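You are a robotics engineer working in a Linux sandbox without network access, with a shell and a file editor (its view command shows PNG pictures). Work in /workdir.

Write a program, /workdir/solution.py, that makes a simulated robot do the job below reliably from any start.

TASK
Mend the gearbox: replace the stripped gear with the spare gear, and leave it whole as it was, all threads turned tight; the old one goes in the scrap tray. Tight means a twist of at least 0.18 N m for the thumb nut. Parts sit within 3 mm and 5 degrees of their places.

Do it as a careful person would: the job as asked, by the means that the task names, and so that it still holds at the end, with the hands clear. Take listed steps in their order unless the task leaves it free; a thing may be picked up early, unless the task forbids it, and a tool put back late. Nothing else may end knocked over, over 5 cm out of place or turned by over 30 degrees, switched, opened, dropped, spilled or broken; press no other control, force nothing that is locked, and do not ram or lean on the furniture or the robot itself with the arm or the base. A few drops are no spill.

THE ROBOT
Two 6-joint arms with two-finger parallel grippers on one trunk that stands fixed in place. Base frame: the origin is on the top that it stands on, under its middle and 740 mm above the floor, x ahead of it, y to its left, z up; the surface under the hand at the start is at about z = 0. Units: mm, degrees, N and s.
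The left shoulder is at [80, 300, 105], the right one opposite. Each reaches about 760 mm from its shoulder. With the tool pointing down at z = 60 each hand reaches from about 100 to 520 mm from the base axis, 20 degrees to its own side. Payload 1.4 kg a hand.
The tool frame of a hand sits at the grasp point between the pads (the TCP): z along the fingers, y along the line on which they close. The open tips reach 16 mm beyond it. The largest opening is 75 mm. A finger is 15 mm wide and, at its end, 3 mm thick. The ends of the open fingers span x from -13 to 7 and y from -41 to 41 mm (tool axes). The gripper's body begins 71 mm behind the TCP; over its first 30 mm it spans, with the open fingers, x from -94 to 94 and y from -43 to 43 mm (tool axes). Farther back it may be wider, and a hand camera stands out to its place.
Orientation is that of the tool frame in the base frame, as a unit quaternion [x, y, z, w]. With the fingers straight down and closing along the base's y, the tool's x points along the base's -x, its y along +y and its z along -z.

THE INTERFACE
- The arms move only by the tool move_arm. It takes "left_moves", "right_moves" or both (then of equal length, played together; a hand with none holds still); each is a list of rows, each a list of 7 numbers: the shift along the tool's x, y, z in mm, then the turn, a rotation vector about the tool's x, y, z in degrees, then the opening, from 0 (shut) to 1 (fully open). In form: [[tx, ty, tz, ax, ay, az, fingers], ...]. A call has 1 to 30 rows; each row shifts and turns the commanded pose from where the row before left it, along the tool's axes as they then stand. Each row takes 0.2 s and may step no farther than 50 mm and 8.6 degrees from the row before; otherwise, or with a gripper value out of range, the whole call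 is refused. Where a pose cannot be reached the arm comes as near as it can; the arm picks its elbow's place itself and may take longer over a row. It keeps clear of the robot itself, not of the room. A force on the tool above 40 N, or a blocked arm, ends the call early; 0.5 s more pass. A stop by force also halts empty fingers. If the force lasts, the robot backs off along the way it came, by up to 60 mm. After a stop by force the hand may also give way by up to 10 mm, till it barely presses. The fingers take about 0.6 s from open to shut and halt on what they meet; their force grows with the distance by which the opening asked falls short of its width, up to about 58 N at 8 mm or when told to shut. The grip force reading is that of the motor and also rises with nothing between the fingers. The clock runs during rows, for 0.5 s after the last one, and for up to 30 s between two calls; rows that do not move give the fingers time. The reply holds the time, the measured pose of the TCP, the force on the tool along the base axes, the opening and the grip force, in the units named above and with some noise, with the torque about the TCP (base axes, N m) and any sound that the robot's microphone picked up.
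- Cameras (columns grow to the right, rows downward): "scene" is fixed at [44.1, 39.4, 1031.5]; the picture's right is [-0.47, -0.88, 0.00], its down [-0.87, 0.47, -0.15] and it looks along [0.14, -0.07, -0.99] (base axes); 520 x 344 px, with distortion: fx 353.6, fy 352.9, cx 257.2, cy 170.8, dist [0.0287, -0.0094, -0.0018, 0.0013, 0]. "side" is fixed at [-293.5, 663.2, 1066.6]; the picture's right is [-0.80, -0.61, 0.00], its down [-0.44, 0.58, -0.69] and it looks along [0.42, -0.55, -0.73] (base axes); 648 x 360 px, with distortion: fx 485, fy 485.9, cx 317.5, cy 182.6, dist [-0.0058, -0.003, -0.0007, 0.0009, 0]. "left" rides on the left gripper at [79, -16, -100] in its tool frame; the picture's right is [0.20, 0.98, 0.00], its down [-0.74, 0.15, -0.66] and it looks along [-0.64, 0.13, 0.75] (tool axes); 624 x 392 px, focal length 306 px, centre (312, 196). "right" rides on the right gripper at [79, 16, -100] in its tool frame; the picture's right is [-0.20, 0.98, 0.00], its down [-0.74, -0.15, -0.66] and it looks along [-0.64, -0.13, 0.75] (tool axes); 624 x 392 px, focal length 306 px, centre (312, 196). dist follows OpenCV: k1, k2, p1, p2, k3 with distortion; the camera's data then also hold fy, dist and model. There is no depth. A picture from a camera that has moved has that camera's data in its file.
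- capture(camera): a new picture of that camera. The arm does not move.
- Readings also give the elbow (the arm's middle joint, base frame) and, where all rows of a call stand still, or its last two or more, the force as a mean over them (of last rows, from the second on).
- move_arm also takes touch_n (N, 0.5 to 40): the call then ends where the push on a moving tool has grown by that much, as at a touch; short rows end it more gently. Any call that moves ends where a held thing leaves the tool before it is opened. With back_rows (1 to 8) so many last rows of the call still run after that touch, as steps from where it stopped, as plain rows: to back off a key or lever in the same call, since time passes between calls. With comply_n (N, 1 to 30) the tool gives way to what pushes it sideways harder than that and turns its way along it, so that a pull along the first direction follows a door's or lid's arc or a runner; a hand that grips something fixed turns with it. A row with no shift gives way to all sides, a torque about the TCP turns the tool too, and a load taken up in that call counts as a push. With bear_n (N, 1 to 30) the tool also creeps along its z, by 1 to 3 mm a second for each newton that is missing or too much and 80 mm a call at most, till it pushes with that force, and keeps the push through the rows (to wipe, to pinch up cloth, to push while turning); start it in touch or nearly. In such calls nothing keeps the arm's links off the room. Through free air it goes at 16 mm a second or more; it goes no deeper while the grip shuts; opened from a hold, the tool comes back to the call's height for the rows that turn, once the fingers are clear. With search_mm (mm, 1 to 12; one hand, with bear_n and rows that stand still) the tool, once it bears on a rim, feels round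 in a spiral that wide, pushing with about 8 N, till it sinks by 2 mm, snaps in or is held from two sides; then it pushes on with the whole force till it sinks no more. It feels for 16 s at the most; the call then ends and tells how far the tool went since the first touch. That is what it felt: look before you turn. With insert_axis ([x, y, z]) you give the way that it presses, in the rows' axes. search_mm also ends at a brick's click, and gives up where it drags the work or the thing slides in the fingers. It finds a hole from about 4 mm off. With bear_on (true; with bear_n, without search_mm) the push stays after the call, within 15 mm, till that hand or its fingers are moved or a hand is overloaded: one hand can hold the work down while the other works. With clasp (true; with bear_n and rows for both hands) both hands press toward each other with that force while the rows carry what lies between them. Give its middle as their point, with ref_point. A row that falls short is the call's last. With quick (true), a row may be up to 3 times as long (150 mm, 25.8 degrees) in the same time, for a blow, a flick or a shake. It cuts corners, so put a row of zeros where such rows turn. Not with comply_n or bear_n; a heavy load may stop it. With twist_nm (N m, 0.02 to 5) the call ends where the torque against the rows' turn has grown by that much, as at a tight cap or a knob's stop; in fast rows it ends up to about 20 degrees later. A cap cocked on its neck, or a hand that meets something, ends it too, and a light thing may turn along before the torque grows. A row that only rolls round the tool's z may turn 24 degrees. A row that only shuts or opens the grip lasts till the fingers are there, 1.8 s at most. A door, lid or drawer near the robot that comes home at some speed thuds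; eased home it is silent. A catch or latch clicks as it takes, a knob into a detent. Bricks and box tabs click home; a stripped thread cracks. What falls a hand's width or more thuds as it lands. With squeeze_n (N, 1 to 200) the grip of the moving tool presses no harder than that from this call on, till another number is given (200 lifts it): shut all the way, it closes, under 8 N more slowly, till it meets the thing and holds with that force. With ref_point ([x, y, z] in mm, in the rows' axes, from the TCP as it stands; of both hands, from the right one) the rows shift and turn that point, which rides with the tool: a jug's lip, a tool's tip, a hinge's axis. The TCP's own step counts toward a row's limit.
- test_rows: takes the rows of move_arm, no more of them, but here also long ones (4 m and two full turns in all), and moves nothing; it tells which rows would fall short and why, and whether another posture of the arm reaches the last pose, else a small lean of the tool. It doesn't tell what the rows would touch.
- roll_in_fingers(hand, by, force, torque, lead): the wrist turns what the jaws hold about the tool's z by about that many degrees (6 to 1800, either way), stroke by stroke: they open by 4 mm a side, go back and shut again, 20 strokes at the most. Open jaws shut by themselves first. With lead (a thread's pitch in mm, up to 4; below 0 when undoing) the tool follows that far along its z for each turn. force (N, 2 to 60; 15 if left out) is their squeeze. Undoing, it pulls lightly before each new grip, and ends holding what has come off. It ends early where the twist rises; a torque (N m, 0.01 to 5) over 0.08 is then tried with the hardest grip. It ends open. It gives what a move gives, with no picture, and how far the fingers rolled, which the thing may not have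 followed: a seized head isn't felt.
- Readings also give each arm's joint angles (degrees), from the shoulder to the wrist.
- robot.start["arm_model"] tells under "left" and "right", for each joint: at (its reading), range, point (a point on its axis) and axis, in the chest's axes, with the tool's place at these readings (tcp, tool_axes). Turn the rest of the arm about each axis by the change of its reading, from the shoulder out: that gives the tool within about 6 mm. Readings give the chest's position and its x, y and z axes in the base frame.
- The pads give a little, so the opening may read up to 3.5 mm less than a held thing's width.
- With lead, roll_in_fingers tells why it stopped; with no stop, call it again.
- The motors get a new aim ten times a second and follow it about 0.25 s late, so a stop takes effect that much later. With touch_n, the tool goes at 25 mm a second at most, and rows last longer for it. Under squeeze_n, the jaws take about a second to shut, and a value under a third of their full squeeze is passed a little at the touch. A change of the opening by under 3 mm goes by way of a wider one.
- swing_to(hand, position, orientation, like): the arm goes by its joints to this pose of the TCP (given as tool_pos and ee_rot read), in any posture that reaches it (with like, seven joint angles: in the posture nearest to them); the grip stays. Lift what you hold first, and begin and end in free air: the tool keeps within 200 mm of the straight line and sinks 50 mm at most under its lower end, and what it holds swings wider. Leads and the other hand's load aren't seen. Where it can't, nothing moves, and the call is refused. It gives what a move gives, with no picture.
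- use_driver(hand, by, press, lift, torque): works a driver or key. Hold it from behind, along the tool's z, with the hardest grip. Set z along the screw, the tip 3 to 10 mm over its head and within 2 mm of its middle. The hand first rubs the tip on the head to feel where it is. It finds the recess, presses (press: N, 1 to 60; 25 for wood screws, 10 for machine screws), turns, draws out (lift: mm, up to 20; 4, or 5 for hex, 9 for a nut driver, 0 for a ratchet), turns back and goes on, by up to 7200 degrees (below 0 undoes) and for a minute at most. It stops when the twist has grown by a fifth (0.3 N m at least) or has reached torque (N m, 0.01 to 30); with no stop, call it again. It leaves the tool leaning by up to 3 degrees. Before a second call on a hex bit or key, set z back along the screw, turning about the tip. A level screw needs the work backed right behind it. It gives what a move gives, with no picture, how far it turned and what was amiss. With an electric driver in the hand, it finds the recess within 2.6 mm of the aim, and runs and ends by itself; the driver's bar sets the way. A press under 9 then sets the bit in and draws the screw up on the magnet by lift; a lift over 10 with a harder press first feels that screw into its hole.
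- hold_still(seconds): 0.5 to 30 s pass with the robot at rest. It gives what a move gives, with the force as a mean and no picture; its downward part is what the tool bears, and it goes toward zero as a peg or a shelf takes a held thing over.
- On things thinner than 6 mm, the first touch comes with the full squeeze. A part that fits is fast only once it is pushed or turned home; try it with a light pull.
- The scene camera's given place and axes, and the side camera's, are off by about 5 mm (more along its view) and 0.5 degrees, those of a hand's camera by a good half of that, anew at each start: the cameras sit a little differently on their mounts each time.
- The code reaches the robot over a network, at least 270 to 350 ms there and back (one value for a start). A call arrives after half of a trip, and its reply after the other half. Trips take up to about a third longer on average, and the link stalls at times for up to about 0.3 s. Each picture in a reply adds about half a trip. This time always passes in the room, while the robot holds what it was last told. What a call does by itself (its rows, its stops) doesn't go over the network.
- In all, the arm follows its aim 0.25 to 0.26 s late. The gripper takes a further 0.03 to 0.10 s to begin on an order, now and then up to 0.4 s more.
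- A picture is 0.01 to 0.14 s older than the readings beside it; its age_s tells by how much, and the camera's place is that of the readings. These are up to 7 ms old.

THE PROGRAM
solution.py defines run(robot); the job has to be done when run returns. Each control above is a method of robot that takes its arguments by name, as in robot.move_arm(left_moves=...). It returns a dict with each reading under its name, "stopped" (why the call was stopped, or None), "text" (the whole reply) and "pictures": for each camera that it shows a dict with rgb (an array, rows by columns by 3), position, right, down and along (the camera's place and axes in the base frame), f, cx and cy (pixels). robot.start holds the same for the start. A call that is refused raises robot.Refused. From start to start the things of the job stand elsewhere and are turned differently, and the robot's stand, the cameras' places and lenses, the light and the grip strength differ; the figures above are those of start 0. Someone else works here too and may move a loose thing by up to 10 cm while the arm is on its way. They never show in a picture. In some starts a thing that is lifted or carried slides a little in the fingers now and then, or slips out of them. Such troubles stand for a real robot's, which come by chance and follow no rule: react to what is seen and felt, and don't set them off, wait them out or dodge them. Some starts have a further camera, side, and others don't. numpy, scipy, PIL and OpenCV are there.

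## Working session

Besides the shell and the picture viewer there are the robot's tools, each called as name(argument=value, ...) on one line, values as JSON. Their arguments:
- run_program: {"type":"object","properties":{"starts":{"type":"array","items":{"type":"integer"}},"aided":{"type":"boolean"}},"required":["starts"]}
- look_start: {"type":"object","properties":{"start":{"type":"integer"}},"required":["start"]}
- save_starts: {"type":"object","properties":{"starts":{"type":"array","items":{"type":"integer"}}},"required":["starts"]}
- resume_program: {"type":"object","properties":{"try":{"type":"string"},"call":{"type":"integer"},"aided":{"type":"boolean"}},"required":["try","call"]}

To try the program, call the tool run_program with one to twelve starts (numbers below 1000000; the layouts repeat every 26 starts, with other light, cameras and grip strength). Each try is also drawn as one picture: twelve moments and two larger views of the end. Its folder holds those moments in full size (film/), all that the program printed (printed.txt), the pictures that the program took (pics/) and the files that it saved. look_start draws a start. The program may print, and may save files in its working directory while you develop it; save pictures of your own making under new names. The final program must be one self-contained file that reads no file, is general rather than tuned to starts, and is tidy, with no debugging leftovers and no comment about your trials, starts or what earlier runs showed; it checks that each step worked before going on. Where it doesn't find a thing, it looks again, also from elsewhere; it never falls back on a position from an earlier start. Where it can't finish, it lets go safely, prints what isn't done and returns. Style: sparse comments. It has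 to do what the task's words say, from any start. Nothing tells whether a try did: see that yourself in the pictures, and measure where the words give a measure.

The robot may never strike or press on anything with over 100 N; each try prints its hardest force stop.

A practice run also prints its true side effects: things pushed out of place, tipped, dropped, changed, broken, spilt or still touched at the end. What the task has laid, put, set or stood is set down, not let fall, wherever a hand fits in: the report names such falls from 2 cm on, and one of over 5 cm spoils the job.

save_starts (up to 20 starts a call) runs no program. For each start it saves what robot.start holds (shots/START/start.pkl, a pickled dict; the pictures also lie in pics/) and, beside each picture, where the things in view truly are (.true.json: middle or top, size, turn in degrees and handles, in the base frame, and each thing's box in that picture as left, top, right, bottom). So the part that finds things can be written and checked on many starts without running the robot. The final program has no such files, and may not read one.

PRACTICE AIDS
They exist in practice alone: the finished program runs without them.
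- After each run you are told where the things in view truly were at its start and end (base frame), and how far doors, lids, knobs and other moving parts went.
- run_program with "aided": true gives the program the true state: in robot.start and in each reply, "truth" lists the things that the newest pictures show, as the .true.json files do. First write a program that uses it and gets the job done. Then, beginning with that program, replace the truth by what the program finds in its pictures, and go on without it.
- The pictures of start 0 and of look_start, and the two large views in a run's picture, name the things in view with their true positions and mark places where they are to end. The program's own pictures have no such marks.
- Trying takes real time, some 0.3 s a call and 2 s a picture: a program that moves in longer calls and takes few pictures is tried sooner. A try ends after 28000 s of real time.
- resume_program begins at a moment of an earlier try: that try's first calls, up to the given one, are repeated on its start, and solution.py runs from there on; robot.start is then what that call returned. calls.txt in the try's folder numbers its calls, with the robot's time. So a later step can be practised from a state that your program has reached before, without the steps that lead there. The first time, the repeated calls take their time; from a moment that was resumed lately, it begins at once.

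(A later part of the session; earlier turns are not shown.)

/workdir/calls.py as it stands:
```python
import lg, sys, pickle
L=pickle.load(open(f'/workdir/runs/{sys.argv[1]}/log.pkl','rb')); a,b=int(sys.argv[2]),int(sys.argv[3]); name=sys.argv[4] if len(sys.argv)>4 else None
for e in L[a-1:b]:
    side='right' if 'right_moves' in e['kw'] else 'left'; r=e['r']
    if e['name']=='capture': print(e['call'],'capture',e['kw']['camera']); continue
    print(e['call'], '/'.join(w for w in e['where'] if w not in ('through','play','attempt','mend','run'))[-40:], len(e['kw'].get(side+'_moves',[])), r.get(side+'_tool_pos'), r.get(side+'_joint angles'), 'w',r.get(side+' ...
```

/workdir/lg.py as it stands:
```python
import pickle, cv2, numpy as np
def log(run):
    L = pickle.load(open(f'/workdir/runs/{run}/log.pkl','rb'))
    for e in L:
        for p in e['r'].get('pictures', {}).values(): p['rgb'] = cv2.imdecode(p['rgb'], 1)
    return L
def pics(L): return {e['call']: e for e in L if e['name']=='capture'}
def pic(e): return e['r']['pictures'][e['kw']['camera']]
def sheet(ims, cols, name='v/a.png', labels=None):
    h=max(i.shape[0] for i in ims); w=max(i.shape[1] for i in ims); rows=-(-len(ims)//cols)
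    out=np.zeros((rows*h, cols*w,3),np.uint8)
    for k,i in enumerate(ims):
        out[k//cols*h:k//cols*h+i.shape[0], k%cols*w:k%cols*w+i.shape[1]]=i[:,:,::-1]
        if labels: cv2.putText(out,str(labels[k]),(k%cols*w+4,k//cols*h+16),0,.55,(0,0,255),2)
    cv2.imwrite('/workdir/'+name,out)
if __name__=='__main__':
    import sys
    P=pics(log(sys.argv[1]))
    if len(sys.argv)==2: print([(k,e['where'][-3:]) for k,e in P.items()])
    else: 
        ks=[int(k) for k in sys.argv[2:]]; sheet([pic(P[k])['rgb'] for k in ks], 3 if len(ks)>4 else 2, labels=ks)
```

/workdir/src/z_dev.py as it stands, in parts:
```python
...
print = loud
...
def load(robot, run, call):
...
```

```bash
cd /workdir && grep -n -v -E "settle|sight|stroke|pull_off" runs/028_start0/trace.txt | awk -F'[][ ]' '$2>=150 && $2<=420' | cut -c1-230 | head -150
```

```text
86:[155 310s] close_on thumb nut 24.2 39.4 [-0.01  0.58 20.88]
89:[158 317s] == park
90:[159 317s] free_spot [ 348. -284.    0.] 0
91:[160 322s]   !! ['heard: thud']
92:[162 324s] DROP thumb nut [117  42  80] -> [103  28   9] 29
93:[162 324s] the thumb nut slipped out of the fingers; trying again
94:[162 324s] == recover thumb nut
96:[166 331s] measure thumb nut False 0.01 1 [-0.04 -0.01 -0.64  0.01 -0.04  0.  ] [ 291.74 -208.7    85.5 ] tilt 0.0 ([320.0, -239.0, 9.0], -92.0, 29)
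98:[168 334s] measure thumb nut False 0.03 2 [-0.01 -0.07 -1.34  0.07 -0.01  0.  ] [ 291.74 -208.7    85.5 ] tilt 0.0 ([320.0, -239.0, 9.0], -92.0, 29)
99:[168 334s] == remove thumb nut
100:[168 334s] == find thumb nut
101:[170 337s] measure thumb nut True 0.73 48 [-0.55 -0.98 -1.63 -0.    0.    0.  ] [ 331.55 -240.02   -1.63] tilt 0.0 ([320.0, -239.0, 9.0], -92.0, 29)
102:[171 337s] approach [ 331.55 -240.02] (-60, 15)
103:[171 337s] == remove bearing plate
109:[179 348s] close_on bearing plate 17.0 39.3 [ 1.22 -0.59 20.38]
111:[181 351s] measure bearing plate True 0.97 153 [-0.11 -0.45  0.11  0.45  0.12  0.04] [ 291.48 -126.37  101.54] tilt 0.4 ([280.0, -137.0, 107.0], -90.0, 0)
112:[181 351s] == park
113:[182 351s] free_spot [ 156. -124.    0.] 0
114:[183 356s]   !! ['heard: thud']
115:[185 358s] DROP bearing plate [ -7 -73  73] -> [  1 -61  10] 15
116:[185 358s] the bearing plate slipped out of the fingers; trying again
117:[185 358s] == recover bearing plate
119:[189 364s] measure bearing plate False 0.21 37 [-0.03 -0.17 -3.74  0.02  0.01 -0.01] [ 291.12 -125.96   81.7 ] tilt 0.0 ([230.0, -138.0, 10.0], -89.0, 15)
121:[191 367s] measure bearing plate False 0.25 42 [-0.02 -0.14 -2.88  0.08 -0.1   0.04] [ 291.12 -125.96   81.7 ] tilt 0.0 ([230.0, -138.0, 10.0], -89.0, 15)
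122:[191 367s] == remove bearing plate
123:[191 367s] == find bearing plate
124:[193 372s] measure bearing plate False 0.00 0 None [ 177.19 -123.24    0.  ] tilt 0.0 ([230.0, -138.0, 10.0], -89.0, 15)
125:[199 386s] make_out bearing plate True [ 237.1  -118.65] [ 247.04 -136.53   13.91] 10 ([230.0, -138.0, 10.0], -89.0, 15)
126:[200 386s] measure bearing plate False 0.46 99 [ 3.37 -3.96 -0.92  0.03 -0.   -3.72] [ 246.15 -125.66   13.41] tilt 10.4 ([230.0, -138.0, 10.0], -89.0, 15)
127:[200 386s] == rescue bearing plate
128:[200 386s] the bearing plate lies where the fingers do not get at it; trying again
129:[200 386s] == recover bearing plate
131:[204 399s] measure bearing plate False 0.21 36 [ 0.02 -0.2  -4.21  0.01  0.02 -0.01] [ 291.12 -125.96   81.7 ] tilt 0.0 ([230.0, -138.0, 10.0], -89.0, 15)
133:[206 402s] measure bearing plate False 0.25 43 [ 0.1  -0.11 -3.02  0.12 -0.15  0.08] [ 291.12 -125.96   81.7 ] tilt 0.0 ([230.0, -138.0, 10.0], -89.0, 15)
134:[206 402s] == remove bearing plate
135:[206 402s] == find bearing plate
136:[208 408s] measure bearing plate False 0.40 63 [ 2.82 -3.74 -3.21  0.02 -0.02 -4.05] [ 246.15 -125.66   13.41] tilt 10.4 ([230.0, -138.0, 10.0], -89.0, 15)
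137:[214 424s] make_out bearing plate True [ 240.12 -122.38] [ 244.38 -140.58   13.13] 169 ([230.0, -138.0, 10.0], -89.0, 15)
138:[215 424s] measure bearing plate False 0.38 80 [-15.23   3.39  -2.23  -0.03   0.01  -1.64] [ 244.98 -151.41   14.37] tilt 169.4 ([230.0, -138.0, 10.0], -89.0, 15)
139:[215 424s] == rescue bearing plate
140:[215 424s] the bearing plate lies where the fingers do not get at it; trying again
141:[215 424s] == recover bearing plate
143:[219 437s] measure bearing plate False 0.20 35 [-0.05 -0.19 -4.21  0.04 -0.06  0.01] [ 291.12 -125.96   81.7 ] tilt 0.0 ([230.0, -138.0, 10.0], -89.0, 15)
145:[221 440s] measure bearing plate False 0.27 45 [ 0.1  -0.11 -3.08  0.15 -0.04  0.04] [ 291.12 -125.96   81.7 ] tilt 0.0 ([230.0, -138.0, 10.0], -89.0, 15)
146:[221 440s] == remove bearing plate
147:[221 440s] == find bearing plate
148:[223 446s] measure bearing plate False 0.44 72 [-15.04   2.22  -4.73  -0.02   0.     0.94] [ 244.98 -151.41   14.37] tilt 169.4 ([230.0, -138.0, 10.0], -89.0, 15)
149:[229 462s] make_out bearing plate True [ 240.2  -167.22] [ 243.65 -136.67   13.32] 164 ([230.0, -138.0, 10.0], -89.0, 15)
150:[230 462s] measure bearing plate True 0.65 144 [ 0.81 -0.61 -7.35  0.02  0.01  0.47] [ 242.83 -126.74    4.07] tilt 0.0 ([230.0, -138.0, 10.0], -89.0, 15)
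151:[230 462s] approach [ 242.83 -126.74] None
152:[230 462s] == rescue bearing plate
153:[231 462s] any_grasp w 18 lean 20 cam 0.3 heading 144 [37.8  0.  11.4] [  64.51  -26.23  154.29   39.85  105.69 -114.88]
155:[235 474s] track True [ 241.   -137.91    6.26] ([230.0, -138.0, 10.0], -89.0, 15)
157:[237 475s] track True [ 240.2  -137.28    6.57] ([230.0, -138.0, 10.0], -89.0, 15)
159:[242 482s] close_on bearing plate 17.1 40.5 [ -8.63 -35.46  20.31]
160:[243 483s] == park
161:[246 483s] free_spot [ 140. -124.    0.] 0
162:[249 494s] measure bearing plate False 0.38 83 [-2.04  5.6  -0.63 -0.49 -0.26 -0.81] [ 140.33 -122.24   31.63] tilt 1.2 ([121.0, -118.0, 36.0], 136.0, 19)
163:[249 494s] measure bearing plate True 0.94 189 [-2.89  7.26  2.69 19.07  0.53 -1.08] [ 137.57 -129.61   34.17] tilt 18.0 ([121.0, -118.0, 36.0], 136.0, 19)
164:[254 502s] lower 2.9 [-0.9, -0.8, 3.4] [110.79 -98.88  24.66] 3
165:[257 504s] measure bearing plate True 0.92 208 [ 1.63  0.58 -0.09 -0.08 -0.22  0.13] [ 137.73 -123.49    3.67] tilt 0.2 ([120.0, -115.0, 7.0], 137.0, 0)
166:[257 504s] == find bearing plate
167:[259 508s] measure bearing plate True 0.88 190 [-1.52 -2.69 -1.08 -0.05 -0.07 -0.36] [ 140.67 -122.54    2.64] tilt 0.1 ([120.0, -115.0, 7.0], 137.0, 0)
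168:[260 508s] approach [ 140.67 -122.54] (np.float64(-18.355083905085394), 0)
169:[260 508s] == scrap stripped gear
170:[262 514s] == find scrap tray
171:[264 518s] measure scrap tray True 1.00 119 [ 3.88  5.75  7.16  0.08 -0.08 -0.17] [153.3  136.32   7.16] tilt 0.1 ([145.0, 133.0, 14.0], -123.0, 0)
177:[272 530s] close_on stripped gear 16.6 40.4 [ 1.7  -1.21 33.13]
179:[274 536s] measure stripped gear True 0.91 29 [-0.62 -0.84  0.49 -0.11 -0.07 -0.  ] [ 288.72 -127.41   99.94] tilt 0.8 ([278.0, -128.0, 113.0], -90.0, 1)
180:[277 544s] measure scrap tray True 1.00 95 [-0.47 -0.25  1.54  0.04 -0.09 -0.04] [153.25 135.79   8.69] tilt 0.2 ([145.0, 133.0, 14.0], -123.0, 0)
181:[282 552s] lower 11.9 [-1.8, -14.5, -2.1] [152.09 137.4   44.65] 0
182:[285 555s] in_tray True
183:[288 564s] == install spare gear
184:[288 564s] == find spare gear
185:[290 570s] measure spare gear True 1.00 42 [ 1.45  0.36  0.08  0.02 -0.    0.  ] [ 278.95 -291.66   -0.53] tilt 0.0 ([268.0, -291.0, 14.0], 103.0, 0)
186:[291 570s] approach [ 278.95 -291.66] (0, 0)
187:[293 573s] measure spare gear True 0.95 40 [ 1.07 -0.73 -0.63  0.03 -0.    0.  ] [ 278.71 -290.38   -1.16] tilt 0.1 ([268.0, -291.0, 14.0], 103.0, 0)
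189:[295 575s] measure spare gear True 0.92 33 [ 0.42  0.4   0.06  0.03 -0.02  0.  ] [ 278.13 -290.37   -1.09] tilt 0.1 ([268.0, -291.0, 14.0], 103.0, 0)
191:[298 578s] measure spare gear True 0.90 26 [ 0.24  0.64  1.06  0.01 -0.02 -0.  ] [ 277.51 -290.65   -0.04] tilt 0.1 ([268.0, -291.0, 14.0], 103.0, 0)
193:[301 582s] close_on spare gear 16.4 42.2 [ 1.42  0.71 32.78]
194:[303 583s] measure spare gear True 0.88 29 [-0.44  1.07 -0.05  0.27 -0.24  0.  ] [ 275.   -291.95   21.35] tilt 1.3 ([266.0, -292.0, 36.0], 104.0, 0)
195:[304 588s]   !! ['heard: thud']
196:[306 590s] DROP spare gear [ 5 -3 93] -> [151 144  14] 180
197:[306 590s] the spare gear slipped out of the fingers; trying again
198:[306 590s] == recover spare gear
200:[310 595s] measure spare gear False 0.17 5 [-0.01  0.07  1.41 -0.04 -0.03  0.  ] [ 291.12 -125.96   52.  ] tilt 0.0 ([436.0, -287.0, 14.0], 38.0, 180)
202:[312 598s] measure spare gear False 0.13 4 [-0.06  0.1   2.16 -0.09 -0.08 -0.  ] [ 291.12 -125.96   52.  ] tilt 0.0 ([436.0, -287.0, 14.0], 38.0, 180)
203:[312 598s] == install spare gear
204:[312 598s] == find spare gear
205:[314 600s] measure spare gear False 0.00 0 None [ 291.74 -126.83    0.  ] tilt 0.0 ([436.0, -287.0, 14.0], 38.0, 180)
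206:[320 615s] make_out spare gear True [ 452.45 -288.59] [ 447.98 -285.41   13.37] 2 ([436.0, -287.0, 14.0], 38.0, 180)
207:[321 615s] measure spare gear True 0.98 41 [-0.19 -0.38  1.31  0.02 -0.01 -0.  ] [ 447.62 -285.64    1.69] tilt 0.0 ([436.0, -287.0, 14.0], 38.0, 180)
208:[321 615s] inverted spare gear ([436.0, -287.0, 14.0], 38.0, 180)
209:[321 615s] == rescue spare gear
210:[328 615s] any_grasp w 46 lean 40 cam -0.6 heading 73 [ 0.  0. 13.] [-11.6   20.88 106.46  45.47  47.94 -81.87]
212:[332 626s] track True [ 437.11 -274.21   34.46] ([436.0, -287.0, 14.0], 38.0, 180)
214:[335 628s] track True [ 438.66 -271.76   42.7 ] ([436.0, -287.0, 14.0], 38.0, 180)
216:[339 635s] no grip on the spare gear; trying again
217:[339 635s] == recover spare gear
219:[343 644s] measure spare gear False 0.10 3 [-0.    0.05  1.02 -0.03  0.   -0.  ] [ 291.12 -125.96   52.  ] tilt 0.0 ([436.0, -287.0, 14.0], 38.0, 180)
221:[345 647s] measure spare gear False 0.10 3 [-0.03  0.06  1.2  -0.05 -0.04 -0.  ] [ 291.12 -125.96   52.  ] tilt 0.0 ([436.0, -287.0, 14.0], 38.0, 180)
222:[345 647s] == install spare gear
223:[345 647s] == find spare gear
224:[347 653s] measure spare gear True 0.76 32 [ 0.92 -0.26  1.24  0.    0.02 -0.  ] [ 447.53 -286.17    1.24] tilt 0.0 ([436.0, -287.0, 14.0], 38.0, 180)
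225:[347 653s] inverted spare gear ([436.0, -287.0, 14.0], 38.0, 180)
226:[347 653s] == rescue spare gear
227:[348 653s] any_grasp w 46 lean 40 cam 0.6 heading -121 [ 0. -0. 13.] [-22.57  20.39 122.52  27.48  48.72 102.77]
229:[352 662s] track True [ 444.7  -283.73   14.75] ([436.0, -287.0, 14.0], 38.0, 180)
231:[355 664s] track True [ 444.95 -281.66   15.15] ([436.0, -287.0, 14.0], 38.0, 180)
233:[358 669s] close_on spare gear 46.3 40.2 [ 9.1   0.28 -2.6 ]
234:[359 670s] == park
235:[379 670s] there is no room on the table for the spare gear; trying again
236:[379 670s] == recover spare gear
237:[379 670s] == park
238:[399 670s] there is no room on the table for the spare gear; trying again
239:[399 670s] == recover spare gear
240:[399 670s] == park
241:[419 670s] there is no room on the table for the spare gear; trying again
242:[419 670s] == recover spare gear
243:[419 670s] == park
```

```bash
cd /workdir && python lg.py 028_start0 195 197 199 332 335 352 2>&1 | tail -3; python - <<'E'
import pickle
L=pickle.load(open('/workdir/runs/028_start0/log.pkl','rb'))
for e in L[320:328]+L[358:366]:
    print(e['call'], e['name'], e['r']['text'][:400].replace('\n',' | ') if e['name']=='test_rows' else '')
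E
```

```text
321 capture 
322 test_rows right hand would fall short: row 1, 2, 3, 4, 5 (row 1: joint 6 at its end (1 is at the shoulder); short by 16.0 mm and 111.0 degrees; another posture of the arm reaches the last pose)
323 test_rows right hand would fall short: row 1, 2, 3, 4, 5 (row 1: joint 6 at its end (1 is at the shoulder); short by 19.0 mm and 126.0 degrees; another posture of the arm reaches the last pose)
324 test_rows right hand would fall short: row 1, 2, 3, 4, 5 (row 1: joint 6 at its end (1 is at the shoulder); short by 13.0 mm and 125.0 degrees; another posture of the arm reaches the last pose)
325 test_rows right hand would fall short: row 1, 2, 3, 4, 5 (row 1: joint 6 at its end (1 is at the shoulder); short by 10.0 mm and 111.0 degrees; another posture of the arm reaches the last pose)
326 test_rows right hand would fall short: row 1, 2, 3, 4, 5 (row 1: joint 4 at its end (1 is at the shoulder); short by 17.0 mm and 161.0 degrees; another posture of the arm reaches the last pose)
327 test_rows right hand would fall short: row 1, 2, 3, 4, 5 (row 1: joint 4 at its end (1 is at the shoulder); short by 24.0 mm and 157.0 degrees; another posture of the arm reaches the last pose)
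328 test_rows every row is in reach
359 move_arm 
360 test_rows right hand would fall short: row 1, 2, 3, 4, 5 (row 1: joint 6 at its end (1 is at the shoulder); short by 132.0 mm and 135.0 degrees; another posture of the arm reaches the last pose)
361 test_rows right hand would fall short: row 1, 2, 3, 4, 5 (row 1: joint 6 at its end (1 is at the shoulder); short by 88.0 mm and 141.0 degrees; another posture of the arm reaches the last pose)
362 test_rows right hand would fall short: row 1, 2, 3, 4, 5 (row 1: joint 6 at its end (1 is at the shoulder); short by 83.0 mm and 143.0 degrees; another posture of the arm reaches the last pose)
363 test_rows right hand would fall short: row 1, 2, 3, 4, 5 (row 1: joint 6 at its end (1 is at the shoulder); short by 96.0 mm and 140.0 degrees; another posture of the arm reaches the last pose)
364 test_rows right hand would fall short: row 1, 2, 3, 4, 5 (row 1: joint 6 at its end (1 is at the shoulder); short by 74.0 mm and 143.0 degrees; another posture of the arm reaches the last pose)
365 test_rows right hand would fall short: row 1, 2, 3, 4, 5 (row 1: joint 6 at its end (1 is at the shoulder); short by 80.0 mm and 143.0 degrees; another posture of the arm reaches the last pose)
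366 test_rows right hand would fall short: row 1, 2, 3, 4, 5 (row 1: joint 6 at its end (1 is at the shoulder); short by 88.0 mm and 144.0 degrees; another posture of the arm reaches the last pose)
```

View /workdir/v/a.png

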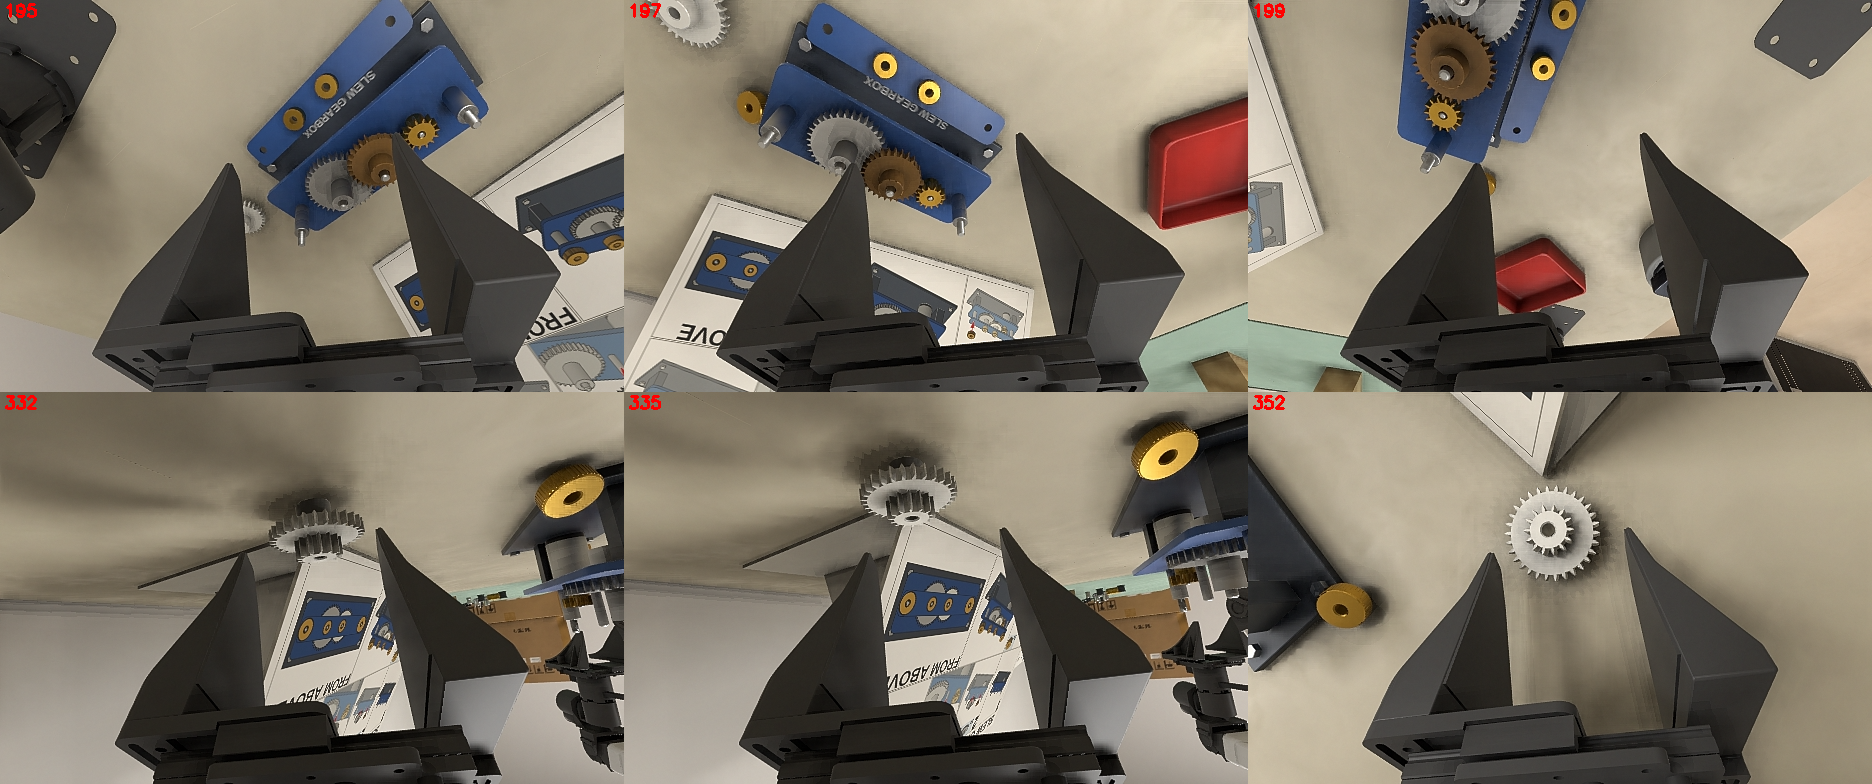

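```bash
cd /workdir && grep -v -E "settle|sight|stroke|pull_off" runs/028_start1/trace.txt | awk -F'[][ ]' '$2>=160 && $2<=185 || $2>=365 && $2<=410' | cut -c1-230 | head -70; echo; grep -v -E "settle|sight|stroke|pull_off" runs/028_start2/trace.txt | awk -F'[][ ]' '$2>=295 && $2<=420' | cut -c1-230 | head -90
```

```text
[162 346s] == park
[163 346s] free_spot [ 428. -268.    0.] 0
[164 350s]   !! ['heard: thud']
[166 353s] DROP thumb nut [100  -5 105] -> [118  -7   7] 180
[166 353s] the thumb nut slipped out of the fingers; trying again
[166 353s] == recover thumb nut
[170 359s] measure thumb nut False 0.01 1 [ 0.04  0.02  0.84 -0.03  0.04  0.  ] [ 380.44 -197.38   85.5 ] tilt 0.0 ([408.0, -235.0, 7.0], 118.0, 180)
[172 362s] measure thumb nut False 0.01 1 [-0.01 -0.03 -0.57  0.03 -0.01 -0.  ] [ 380.44 -197.38   85.5 ] tilt 0.0 ([408.0, -235.0, 7.0], 118.0, 180)
[172 362s] == remove thumb nut
[172 362s] == find thumb nut
[174 369s] measure thumb nut True 0.73 41 [-1.27 -3.61 -2.    0.01 -0.    0.  ] [ 406.45 -236.49   -2.  ] tilt 0.0 ([408.0, -235.0, 7.0], 118.0, 180)
[174 369s] inverted thumb nut ([408.0, -235.0, 7.0], 118.0, 180)
[174 369s] == rescue thumb nut
[175 369s] any_grasp w 14 lean 40 cam 0.6 heading -85 [ 0.   -0.   -3.25] [-11.59  41.78  87.39  72.24  54.1   58.18]
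[179 377s] track False [ 440.85 -266.96   -0.11] ([371.0, -287.0, 7.0], 99.0, 180)
[179 377s] the thumb nut is no longer where it was seen; trying again
[179 377s] == recover thumb nut
[183 386s] measure thumb nut False 0.00 0 [-0.   -0.   -0.07  0.   -0.   -0.  ] [ 380.44 -197.38   85.5 ] tilt 0.0 ([371.0, -287.0, 7.0], 99.0, 180)
[185 389s] measure thumb nut False 0.03 2 [-0.01 -0.02 -0.42  0.02 -0.01 -0.  ] [ 380.44 -197.38   85.5 ] tilt 0.0 ([371.0, -287.0, 7.0], 99.0, 180)
[185 389s] == remove thumb nut
[185 389s] == find thumb nut
[371 672s] thread_on 83.4 [5.1, 4.1, 2.0]
[376 680s] push False 15 59.1 [3.4, 2.6, 3.2]
[378 682s] push False 20 58.3 [1.9, 0.7, 3.1]
[380 685s] push True 25 52.7 [2.3, 1.7, 3.6]
[385 692s] measure spare gear True 1.00 30 [ 0.2  -0.12  0.01  0.15  0.16 -0.  ] [ 321.89 -139.18   52.01] tilt 0.2 ([323.0, -139.0, 66.0], -24.0, 0)
[385 692s] == install bearing plate
[385 692s] == find bearing plate
[387 698s] measure bearing plate True 0.78 203 [-1.43  0.76  2.08  0.06 -0.09  0.33] [ 281.05 -207.82    4.96] tilt 0.1 ([292.0, -212.0, 10.0], -26.0, 5)
[388 698s] approach [ 281.05 -207.82] (90, 0)
[390 706s] measure bearing plate False 0.58 117 [ 0.52  0.15  2.26  0.04 -0.06  0.91] [ 281.05 -207.82    4.96] tilt 0.1 ([292.0, -212.0, 10.0], -26.0, 5)
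[390 706s] the bearing plate is no longer where it was seen; trying again
[390 706s] == recover bearing plate
[394 713s] measure bearing plate False 0.22 39 [ 0.01 -0.17 -3.15  0.12  0.01 -0.02] [ 321.84 -138.96   81.7 ] tilt 0.0 ([292.0, -212.0, 10.0], -26.0, 5)
[396 716s] measure bearing plate False 0.21 35 [ 0.02 -0.09 -2.22  0.03 -0.04  0.02] [ 321.84 -138.96   81.7 ] tilt 0.0 ([292.0, -212.0, 10.0], -26.0, 5)
[396 716s] == install bearing plate
[396 716s] == find bearing plate
[398 723s] measure bearing plate True 0.79 192 [ 1.07 -0.49 -1.51  0.05 -0.06 -0.27] [ 281.79 -208.72    3.47] tilt 0.1 ([292.0, -212.0, 10.0], -26.0, 5)
[399 723s] approach [ 281.79 -208.72] (90, 0)
[401 731s] measure bearing plate True 0.64 132 [-1.3   1.13  2.06  0.08 -0.09  1.31] [ 281.12 -207.13    5.53] tilt 0.2 ([292.0, -212.0, 10.0], -26.0, 5)
[404 734s] measure bearing plate False 0.58 116 [-0.29 -0.62  1.58  0.06 -0.08 -0.09] [ 281.12 -207.13    5.53] tilt 0.2 ([292.0, -212.0, 10.0], -26.0, 5)
[404 734s] the bearing plate is no longer where it was seen; trying again
[404 734s] == recover bearing plate
[408 742s] measure bearing plate False 0.22 38 [ 0.   -0.17 -3.17  0.09  0.   -0.02] [ 321.84 -138.96   81.7 ] tilt 0.0 ([292.0, -212.0, 10.0], -26.0, 5)
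[410 746s] measure bearing plate False 0.23 39 [ 0.02 -0.08 -2.06  0.02 -0.08  0.04] [ 321.84 -138.96   81.7 ] tilt 0.0 ([292.0, -212.0, 10.0], -26.0, 5)
[410 746s] == install bearing plate
[410 746s] == find bearing plate

[296 548s] measure spare gear True 1.00 31 [-0.42  0.24  0.15 -0.03 -0.44  0.  ] [164.84  80.91  31.72] tilt 1.2 ([162.0, 70.0, 42.0], 96.0, 0)
[299 555s] DROP spare gear [ 96 -54  52] -> [138 -11  17] 140
[299 555s] the spare gear slipped out of the fingers; trying again
[299 555s] == recover spare gear
[303 561s] measure spare gear False 0.07 2 [-0.06  0.03  0.79 -0.01 -0.05 -0.  ] [360.76 179.55  52.  ] tilt 0.0 ([248.0, 82.0, 17.0], -84.0, 140)
[305 564s] measure spare gear False 0.10 3 [-0.07  0.02  1.1  -0.05 -0.08  0.  ] [360.76 179.55  52.  ] tilt 0.0 ([248.0, 82.0, 17.0], -84.0, 140)
[305 564s] == install spare gear
[305 564s] == find spare gear
[307 567s] measure spare gear False 0.00 0 None [272.09 178.61   0.  ] tilt 0.0 ([248.0, 82.0, 17.0], -84.0, 140)
[313 582s] make_out spare gear True [256.24  91.99] [254.3   89.99  19.97] 131 ([248.0, 82.0, 17.0], -84.0, 140)
[313 582s] == rescue spare gear
[314 582s] any_grasp w 22 lean 41 cam -0.7 heading 47 [0.   4.53 0.56] [ 64.6   -6.72 135.24  28.11 126.74  58.43]
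[318 592s] track False [256.02 103.64  27.57] ([248.0, 82.0, 17.0], -84.0, 140)
[318 592s] the spare gear is no longer where it was seen; trying again
[318 592s] == recover spare gear
[322 600s] measure spare gear False 0.13 4 [-0.    0.01  0.37  0.01  0.   -0.  ] [360.76 179.55  52.  ] tilt 0.0 ([248.0, 82.0, 17.0], -84.0, 140)
[324 604s] measure spare gear False 0.10 3 [-0.02  0.06  1.3  -0.09 -0.03 -0.  ] [360.76 179.55  52.  ] tilt 0.0 ([248.0, 82.0, 17.0], -84.0, 140)
[324 604s] == install spare gear
[324 604s] == find spare gear
[326 611s] measure spare gear False 0.00 0 None [265.83 103.64  36.1 ] tilt 131.0 ([248.0, 82.0, 17.0], -84.0, 140)
[332 623s] make_out spare gear True [253.24  88.55] [254.22  89.78  19.65] 133 ([248.0, 82.0, 17.0], -84.0, 140)
[332 623s] == rescue spare gear
[333 623s] any_grasp w 22 lean 43 cam -0.7 heading 50 [ 0.33 -4.41  0.44] [ 66.74  -2.93 132.06  32.65 130.73  63.02]
[337 633s] track False [255.15 103.16  28.03] ([248.0, 82.0, 17.0], -84.0, 140)
[337 633s] the spare gear is no longer where it was seen; trying again
[337 633s] == recover spare gear
[341 641s] measure spare gear False 0.10 3 [ 0.03 -0.01 -0.34  0.03  0.04 -0.  ] [360.76 179.55  52.  ] tilt 0.0 ([248.0, 82.0, 17.0], -84.0, 140)
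[343 645s] measure spare gear False 0.10 3 [-0.04  0.04  1.16 -0.05 -0.03 -0.  ] [360.76 179.55  52.  ] tilt 0.0 ([248.0, 82.0, 17.0], -84.0, 140)
[343 645s] == install spare gear
[343 645s] == find spare gear
[345 652s] measure spare gear False 0.00 0 None [264.73 103.11  36.82] tilt 132.5 ([248.0, 82.0, 17.0], -84.0, 140)
[351 663s] make_out spare gear True [253.56  88.08] [254.5   89.58  19.71] 132 ([248.0, 82.0, 17.0], -84.0, 140)
[351 663s] == rescue spare gear
[352 663s] any_grasp w 22 lean 42 cam -0.7 heading 46 [-1.22 -4.27  0.47] [ 65.12  -7.73 136.79  25.97 127.38  57.66]
[356 674s] track False [255.01 115.79  26.83] ([248.0, 82.0, 17.0], -84.0, 140)
[356 674s] the spare gear is no longer where it was seen; trying again
[356 674s] == recover spare gear
[360 682s] measure spare gear False 0.13 4 [ 0.03 -0.02 -0.16  0.05  0.05  0.  ] [360.76 179.55  52.  ] tilt 0.0 ([248.0, 82.0, 17.0], -84.0, 140)
[362 685s] measure spare gear False 0.17 5 [-0.05  0.03  1.16 -0.07 -0.06  0.  ] [360.76 179.55  52.  ] tilt 0.0 ([248.0, 82.0, 17.0], -84.0, 140)
[362 685s] == install spare gear
[362 685s] == find spare gear
[364 693s] measure spare gear False 0.00 0 None [264.63 115.75  35.57] tilt 132.3 ([248.0, 82.0, 17.0], -84.0, 140)
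[370 705s] make_out spare gear True [253.69  88.35] [253.89  89.36  20.05] 131 ([248.0, 82.0, 17.0], -84.0, 140)
[370 705s] == rescue spare gear
[371 705s] any_grasp w 46 lean 44 cam -0.7 heading 62 [ 0.  0. 13.] [ 69.19  13.61 117.21  53.75 133.82  80.81]
[375 715s] track False [252.3   93.87  21.22] ([248.0, 82.0, 17.0], -84.0, 140)
[375 715s] the spare gear is no longer where it was seen; trying again
[375 715s] == recover spare gear
[379 728s] measure spare gear False 0.20 6 [-0.04  0.05  0.98 -0.03 -0.04  0.  ] [360.76 179.55  52.  ] tilt 0.0 ([239.0, 84.0, 15.0], -68.0, 176)
[381 732s] measure spare gear False 0.07 2 [-0.06  0.03  1.28 -0.05 -0.06  0.  ] [360.76 179.55  52.  ] tilt 0.0 ([239.0, 84.0, 15.0], -68.0, 176)
[381 732s] == install spare gear
[381 732s] == find spare gear
[383 738s] measure spare gear True 0.76 32 [-0.96 -8.05 -0.03 -0.   -0.02  0.  ] [244.21  94.34   8.2 ] tilt 0.0 ([239.0, 84.0, 15.0], -68.0, 176)
[383 738s] inverted spare gear ([239.0, 84.0, 15.0], -68.0, 176)
[383 738s] == rescue spare gear
[384 738s] any_grasp w 22 lean 50 cam 0.8 heading -97 [ 0.   0.  -1.5] [ 83.59  28.31 114.28  62.68 132.79 -51.2 ]
[388 747s] track True [243.55  94.52  21.01] ([239.0, 84.0, 15.0], -68.0, 176)
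[389 747s] track True [243.55  94.52  21.01] ([239.0, 84.0, 15.0], -68.0, 176)
[394 754s] close_on spare gear 22.0 42.8 [-4.88 -0.96  8.47]
[395 756s] == park
[396 756s] free_spot [348. 292.   0.] 83
[404 775s] lower 4.0 [-2.3, -1.5, 2.9] [350.12 293.83  27.85] 47
[405 776s] the left arm does not reach [350. 307.  39.]; giving up
[405 776s] Stopped: the spare gear could not be handled. Not done: fit the spare gear, put the bearing plate back, tighten a thumb nut, tighten a thumb nut.
[407 786s] end
```

```bash
cd /workdir && python - <<'E'
import lg
A=lg.pics(lg.log('028_start1')); B=lg.pics(lg.log('028_start2'))
ks=[(A,179),(A,387),(A,390),(B,318),(B,375),(B,388)]
lg.sheet([lg.pic(P[k])['rgb'] for P,k in ks],3,labels=[k for _,k in ks])
E
grep -v -E "settle|sight|stroke|pull_off" runs/028_start4/trace.txt | awk -F'[][ ]' '$2>=690' | cut -c1-230 | head -70; grep -E "DROP|plate" runs/028_start1/trace.txt | awk -F'[][ ]' '$2>=280 && $2<=345' | cut -c1-200
```

```text
[691 1146s] tighten True -42 -68 0.59 85.7
[696 1152s] measure thumb nut True 0.97 68 [ 0.1  -0.04 -0.31  0.06 -0.02  0.  ] [ 238.32 -212.79   85.19] tilt 0.1 ([230.0, -209.0, 91.0], 126.0, 0)
[696 1152s] == fasten thumb nut
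[696 1152s] == find thumb nut
[698 1156s] measure thumb nut True 0.89 62 [ 1.52 -0.59 -1.99  0.    0.    0.  ] [205.63   4.47   3.39] tilt 0.0 ([201.0, 7.0, 7.0], -175.0, 0)
[699 1156s] approach [205.63   4.47] (-15, 0)
[701 1159s] measure thumb nut True 0.91 62 [ 1.4   0.17  0.83  0.01 -0.01 -0.  ] [206.94   4.98   4.22] tilt 0.0 ([201.0, 7.0, 7.0], -175.0, 0)
[703 1161s] measure thumb nut True 0.91 58 [-0.28  0.25 -0.64  0.01 -0.01  0.  ] [206.61   5.16   3.59] tilt 0.0 ([201.0, 7.0, 7.0], -175.0, 0)
[709 1167s] measure thumb nut True 0.87 55 [-1.38 -0.12  1.34  0.01 -0.01 -0.  ] [205.3    4.69   4.93] tilt 0.0 ([201.0, 7.0, 7.0], -175.0, 0)
[713 1173s] close_on thumb nut 23.7 42.5 [ 1.43  0.52 19.42]
[715 1175s] measure thumb nut True 0.88 37 [ 0.2  -1.2   0.21  0.24 -0.2   0.  ] [203.6    2.02  25.37] tilt 0.2 ([200.0, 4.0, 27.0], -176.0, 0)
[716 1178s]   !! ['heard: thud']
[718 1181s] DROP thumb nut [-93   3 107] -> [-148  -21    7] 180
[718 1181s] the thumb nut slipped out of the fingers; trying again
[718 1181s] == recover thumb nut
[722 1186s] measure thumb nut False 0.00 0 [ 0.   -0.01 -0.12  0.01  0.   -0.  ] [237.29 -68.7   85.5 ] tilt 0.0 ([216.0, 7.0, 7.0], -155.0, 180)
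[724 1189s] measure thumb nut False 0.00 0 [-0.    0.    0.01  0.   -0.    0.  ] [237.29 -68.7   85.5 ] tilt 0.0 ([216.0, 7.0, 7.0], -155.0, 180)
[724 1189s] == fasten thumb nut
[724 1189s] == find thumb nut
[726 1192s] measure thumb nut True 0.72 47 [-0.13 -0.3  -2.6   0.   -0.01  0.  ] [221.13   3.3   -2.6 ] tilt 0.0 ([216.0, 7.0, 7.0], -155.0, 180)
[726 1192s] inverted thumb nut ([216.0, 7.0, 7.0], -155.0, 180)
[726 1192s] == rescue thumb nut
[727 1192s] any_grasp w 25 lean 40 cam 0.6 heading 132 [ 0.   -0.    7.55] [  89.8    11.47  136.12   16.38  128.67 -108.4 ]
[732 1206s] track True [221.33   7.03   7.57] ([216.0, 7.0, 7.0], -155.0, 180)
[734 1207s] track True [220.42   7.7    7.59] ([216.0, 7.0, 7.0], -155.0, 180)
[738 1213s]   !! ['stopped in row 1 (right hand): the force on the tool passed its limit at 44 N (the readings are from after the stop); the commanded pose is now the measured one']
[739 1214s] close_on thumb nut 23.7 42.7 [ 3.85  7.77 11.52]
[740 1216s] == park
[741 1216s] free_spot [204.  36.   0.] 94
[747 1230s] lower 2.7 [0.1, 0.1, 3.4] [215.18  38.75  26.76] 47
[749 1233s] == find thumb nut
[751 1239s] measure thumb nut False 0.43 30 [ 6.88 -9.2   1.12  0.   -0.   -0.  ] [206.68  33.85  16.2 ] tilt 94.8 ([206.0, 45.0, 12.0], -105.0, 87)
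[757 1252s] make_out thumb nut True [213.25  42.87] [209.13  43.79  18.62] 89 ([206.0, 45.0, 12.0], -105.0, 87)
[757 1252s] == rescue thumb nut
[758 1252s] any_grasp w 25 lean 20 cam -0.3 heading -90 [0.   0.   9.55] [ 71.22  31.98  84.64  68.76 108.2   96.06]
[764 1267s] track True [207.97  43.45  17.73] ([206.0, 45.0, 12.0], -105.0, 87)
[766 1269s] track True [207.43  43.3   17.31] ([206.0, 45.0, 12.0], -105.0, 87)
[771 1275s] close_on thumb nut 24.4 42.1 [-7.94  0.19 11.45]
[772 1277s] == park
[773 1277s] free_spot [236.  20.   0.] 27
[778 1289s] lower 9.2 [0.0, 0.2, 3.0] [240.66  17.06  26.26] 43
[780 1291s] == find thumb nut
[782 1296s] measure thumb nut True 0.93 64 [ 0.92  0.21  0.88 -0.    0.01 -0.  ] [244.08  17.79   0.88] tilt 0.0 ([238.0, 19.0, 7.0], -38.0, 0)
[783 1296s] approach [244.08  17.79] (-30, 0)
[785 1299s] measure thumb nut True 0.83 58 [-0.    0.02  2.27  0.    0.01 -0.  ] [244.09  17.77   3.15] tilt 0.0 ([238.0, 19.0, 7.0], -38.0, 0)
[790 1304s] measure thumb nut True 0.87 62 [ 1.16  0.06  0.14 -0.01  0.01 -0.  ] [242.93  17.71   3.29] tilt 0.0 ([238.0, 19.0, 7.0], -38.0, 0)
[798 1312s] measure thumb nut True 0.96 72 [ 1.71 -0.65  1.04  0.    0.   -0.  ] [241.22  18.36   4.33] tilt 0.0 ([238.0, 19.0, 7.0], -38.0, 0)
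[803 1319s] close_on thumb nut 24.2 42.6 [ 2.18 -0.23 20.9 ]
[805 1320s] measure thumb nut True 0.93 40 [-0.4   0.13 -0.03  0.   -0.    0.  ] [241.36  16.43  21.68] tilt 0.6 ([238.0, 18.0, 24.0], -38.0, 1)
[808 1328s] DROP thumb nut [-77   5 115] -> [-467 -141   12] 87
[808 1328s] the thumb nut slipped out of the fingers; trying again
[808 1328s] == recover thumb nut
[812 1332s] measure thumb nut False 0.00 0 [-0.    0.    0.03  0.   -0.   -0.  ] [237.29 -68.7   85.5 ] tilt 0.0 ([230.0, -209.0, 91.0], 126.0, 0)
[814 1336s] measure thumb nut False 0.00 0 [-0.    0.    0.05 -0.   -0.   -0.  ] [237.29 -68.7   85.5 ] tilt 0.0 ([230.0, -209.0, 91.0], 126.0, 0)
[814 1336s] == fasten thumb nut
[814 1336s] == find thumb nut
[816 1338s] measure thumb nut False 0.00 0 None [237.97 -68.56   0.  ] tilt 0.0 ([230.0, -209.0, 91.0], 126.0, 0)
[826 1366s] measure thumb nut False 0.00 0 None [237.97 -68.56   0.  ] tilt 0.0 ([230.0, -209.0, 91.0], 126.0, 0)
[828 1371s] measure thumb nut False 0.00 0 None [237.97 -68.56   0.  ] tilt 0.0 ([230.0, -209.0, 91.0], 126.0, 0)
[830 1378s] measure thumb nut False 0.00 0 None [237.97 -68.56   0.  ] tilt 0.0 ([230.0, -209.0, 91.0], 126.0, 0)
[832 1384s] measure thumb nut False 0.00 0 None [237.97 -68.56   0.  ] tilt 0.0 ([230.0, -209.0, 91.0], 126.0, 0)
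[834 1387s] measure thumb nut False 0.00 0 None [237.97 -68.56   0.  ] tilt 0.0 ([230.0, -209.0, 91.0], 126.0, 0)
[836 1395s] measure thumb nut False 0.00 0 None [237.97 -68.56   0.  ] tilt 0.0 ([230.0, -209.0, 91.0], 126.0, 0)
[838 1400s] measure thumb nut False 0.00 0 None [237.97 -68.56   0.  ] tilt 0.0 ([230.0, -209.0, 91.0], 126.0, 0)
[838 1400s] the thumb nut was not found; trying again
[838 1400s] == recover thumb nut
[842 1408s] measure thumb nut False 0.00 0 [ 0.    0.01  0.1  -0.    0.   -0.  ] [237.29 -68.7   85.5 ] tilt 0.0 ([230.0, -209.0, 91.0], 126.0, 0)
[844 1411s] measure thumb nut False 0.00 0 [-0.    0.    0.02 -0.   -0.   -0.  ] [237.29 -68.7   85.5 ] tilt 0.0 ([230.0, -209.0, 91.0], 126.0, 0)
[844 1411s] == fasten thumb nut
[844 1411s] == find thumb nut
[307 592s] DROP spare gear [-10   0  94] -> [14 67 14] 0
```

View /workdir/v/a.png

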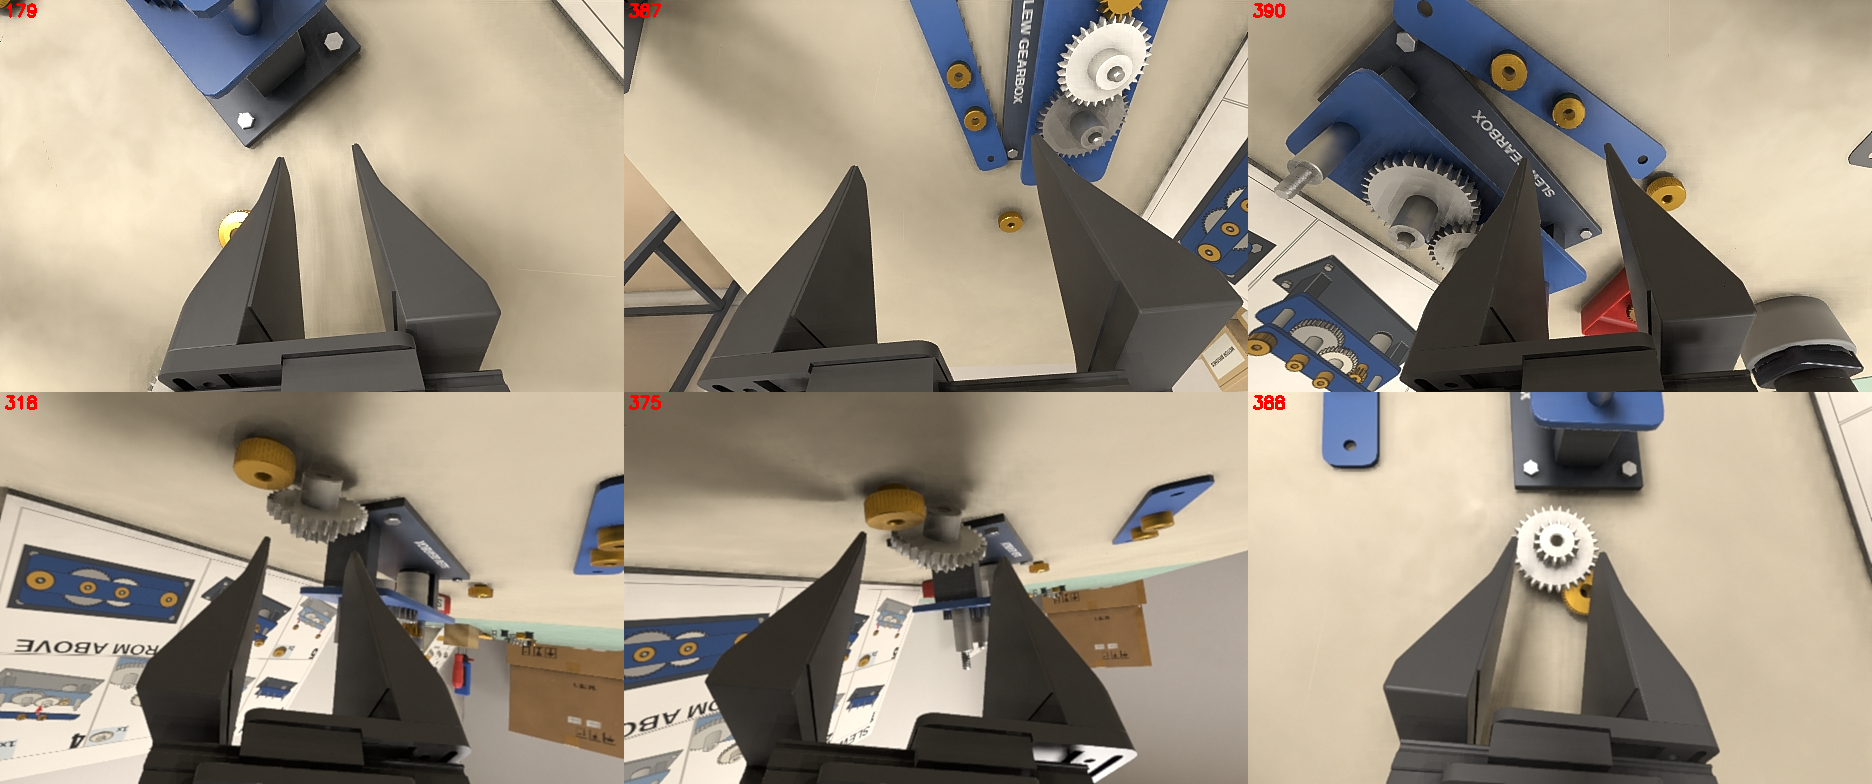

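```bash
cd /workdir && grep -E "DROP|plate" runs/028_start1/trace.txt | awk -F'[][ ]' '$2<=345' | cut -c1-200; python calls.py 028_start4 727 741 nut | cut -c1-260; python lg.py 028_start4 726 732 734 751
```

```text
[166 353s] DROP thumb nut [100  -5 105] -> [118  -7   7] 180
[217 452s] == remove bearing plate
[228 468s] close_on bearing plate 17.0 39.7 [ 1.61  0.06 20.66]
[230 470s] measure bearing plate True 0.91 150 [ 0.34 -0.07  0.12  0.02  0.02  0.09] [ 322.38 -138.93  102.02] tilt 0.3 ([331.0, -146.0, 107.0], -45.0, 0)
[234 478s] DROP bearing plate [-11 -49  93] -> [ 20 -73  10] 5
[234 478s] the bearing plate slipped out of the fingers; trying again
[234 478s] == recover bearing plate
[238 483s] measure bearing plate False 0.22 39 [-0.11 -0.15 -3.63  0.05 -0.03 -0.  ] [ 321.84 -138.96   81.7 ] tilt 0.0 ([292.0, -212.0, 10.0], -26.0, 5)
[240 487s] measure bearing plate False 0.24 41 [ 0.11 -0.07 -2.4   0.05 -0.02  0.04] [ 321.84 -138.96   81.7 ] tilt 0.0 ([292.0, -212.0, 10.0], -26.0, 5)
[240 487s] == remove bearing plate
[240 487s] == find bearing plate
[242 493s] measure bearing plate True 0.86 222 [-3.06 -0.56  2.86  0.06 -0.09  0.3 ] [ 281.99 -209.13    2.86] tilt 0.1 ([292.0, -212.0, 10.0], -26.0, 5)
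[307 592s] DROP spare gear [-10   0  94] -> [14 67 14] 0Traceback (most recent call last):
  File "/workdir/calls.py", line 6, in <module>
    print(e['call'], '/'.join(w for w in e['where'] if w not in ('through','play','attempt','mend','run'))[-40:], len(e['kw'].get(side+'_moves',[])), r.get(side+'_tool_pos'), r.get(side+'_joint angles'), 'w',r.get(side+'_width'), r.get(side+'_grasp_force'), r.get(side+'_wrist_force'), r.get(side+'_wrist_torque')[2], *[(t['centre'],t['yaw'],t['tilt']) for t in r.get('truth',[]) if name and name in t['name']])
                                                                                                                                                                                                                                                                                              ~~~~~~~~~~~~~~~~~~~~~~~~~~~^^^
TypeError: 'NoneType' object is not subscriptable
```

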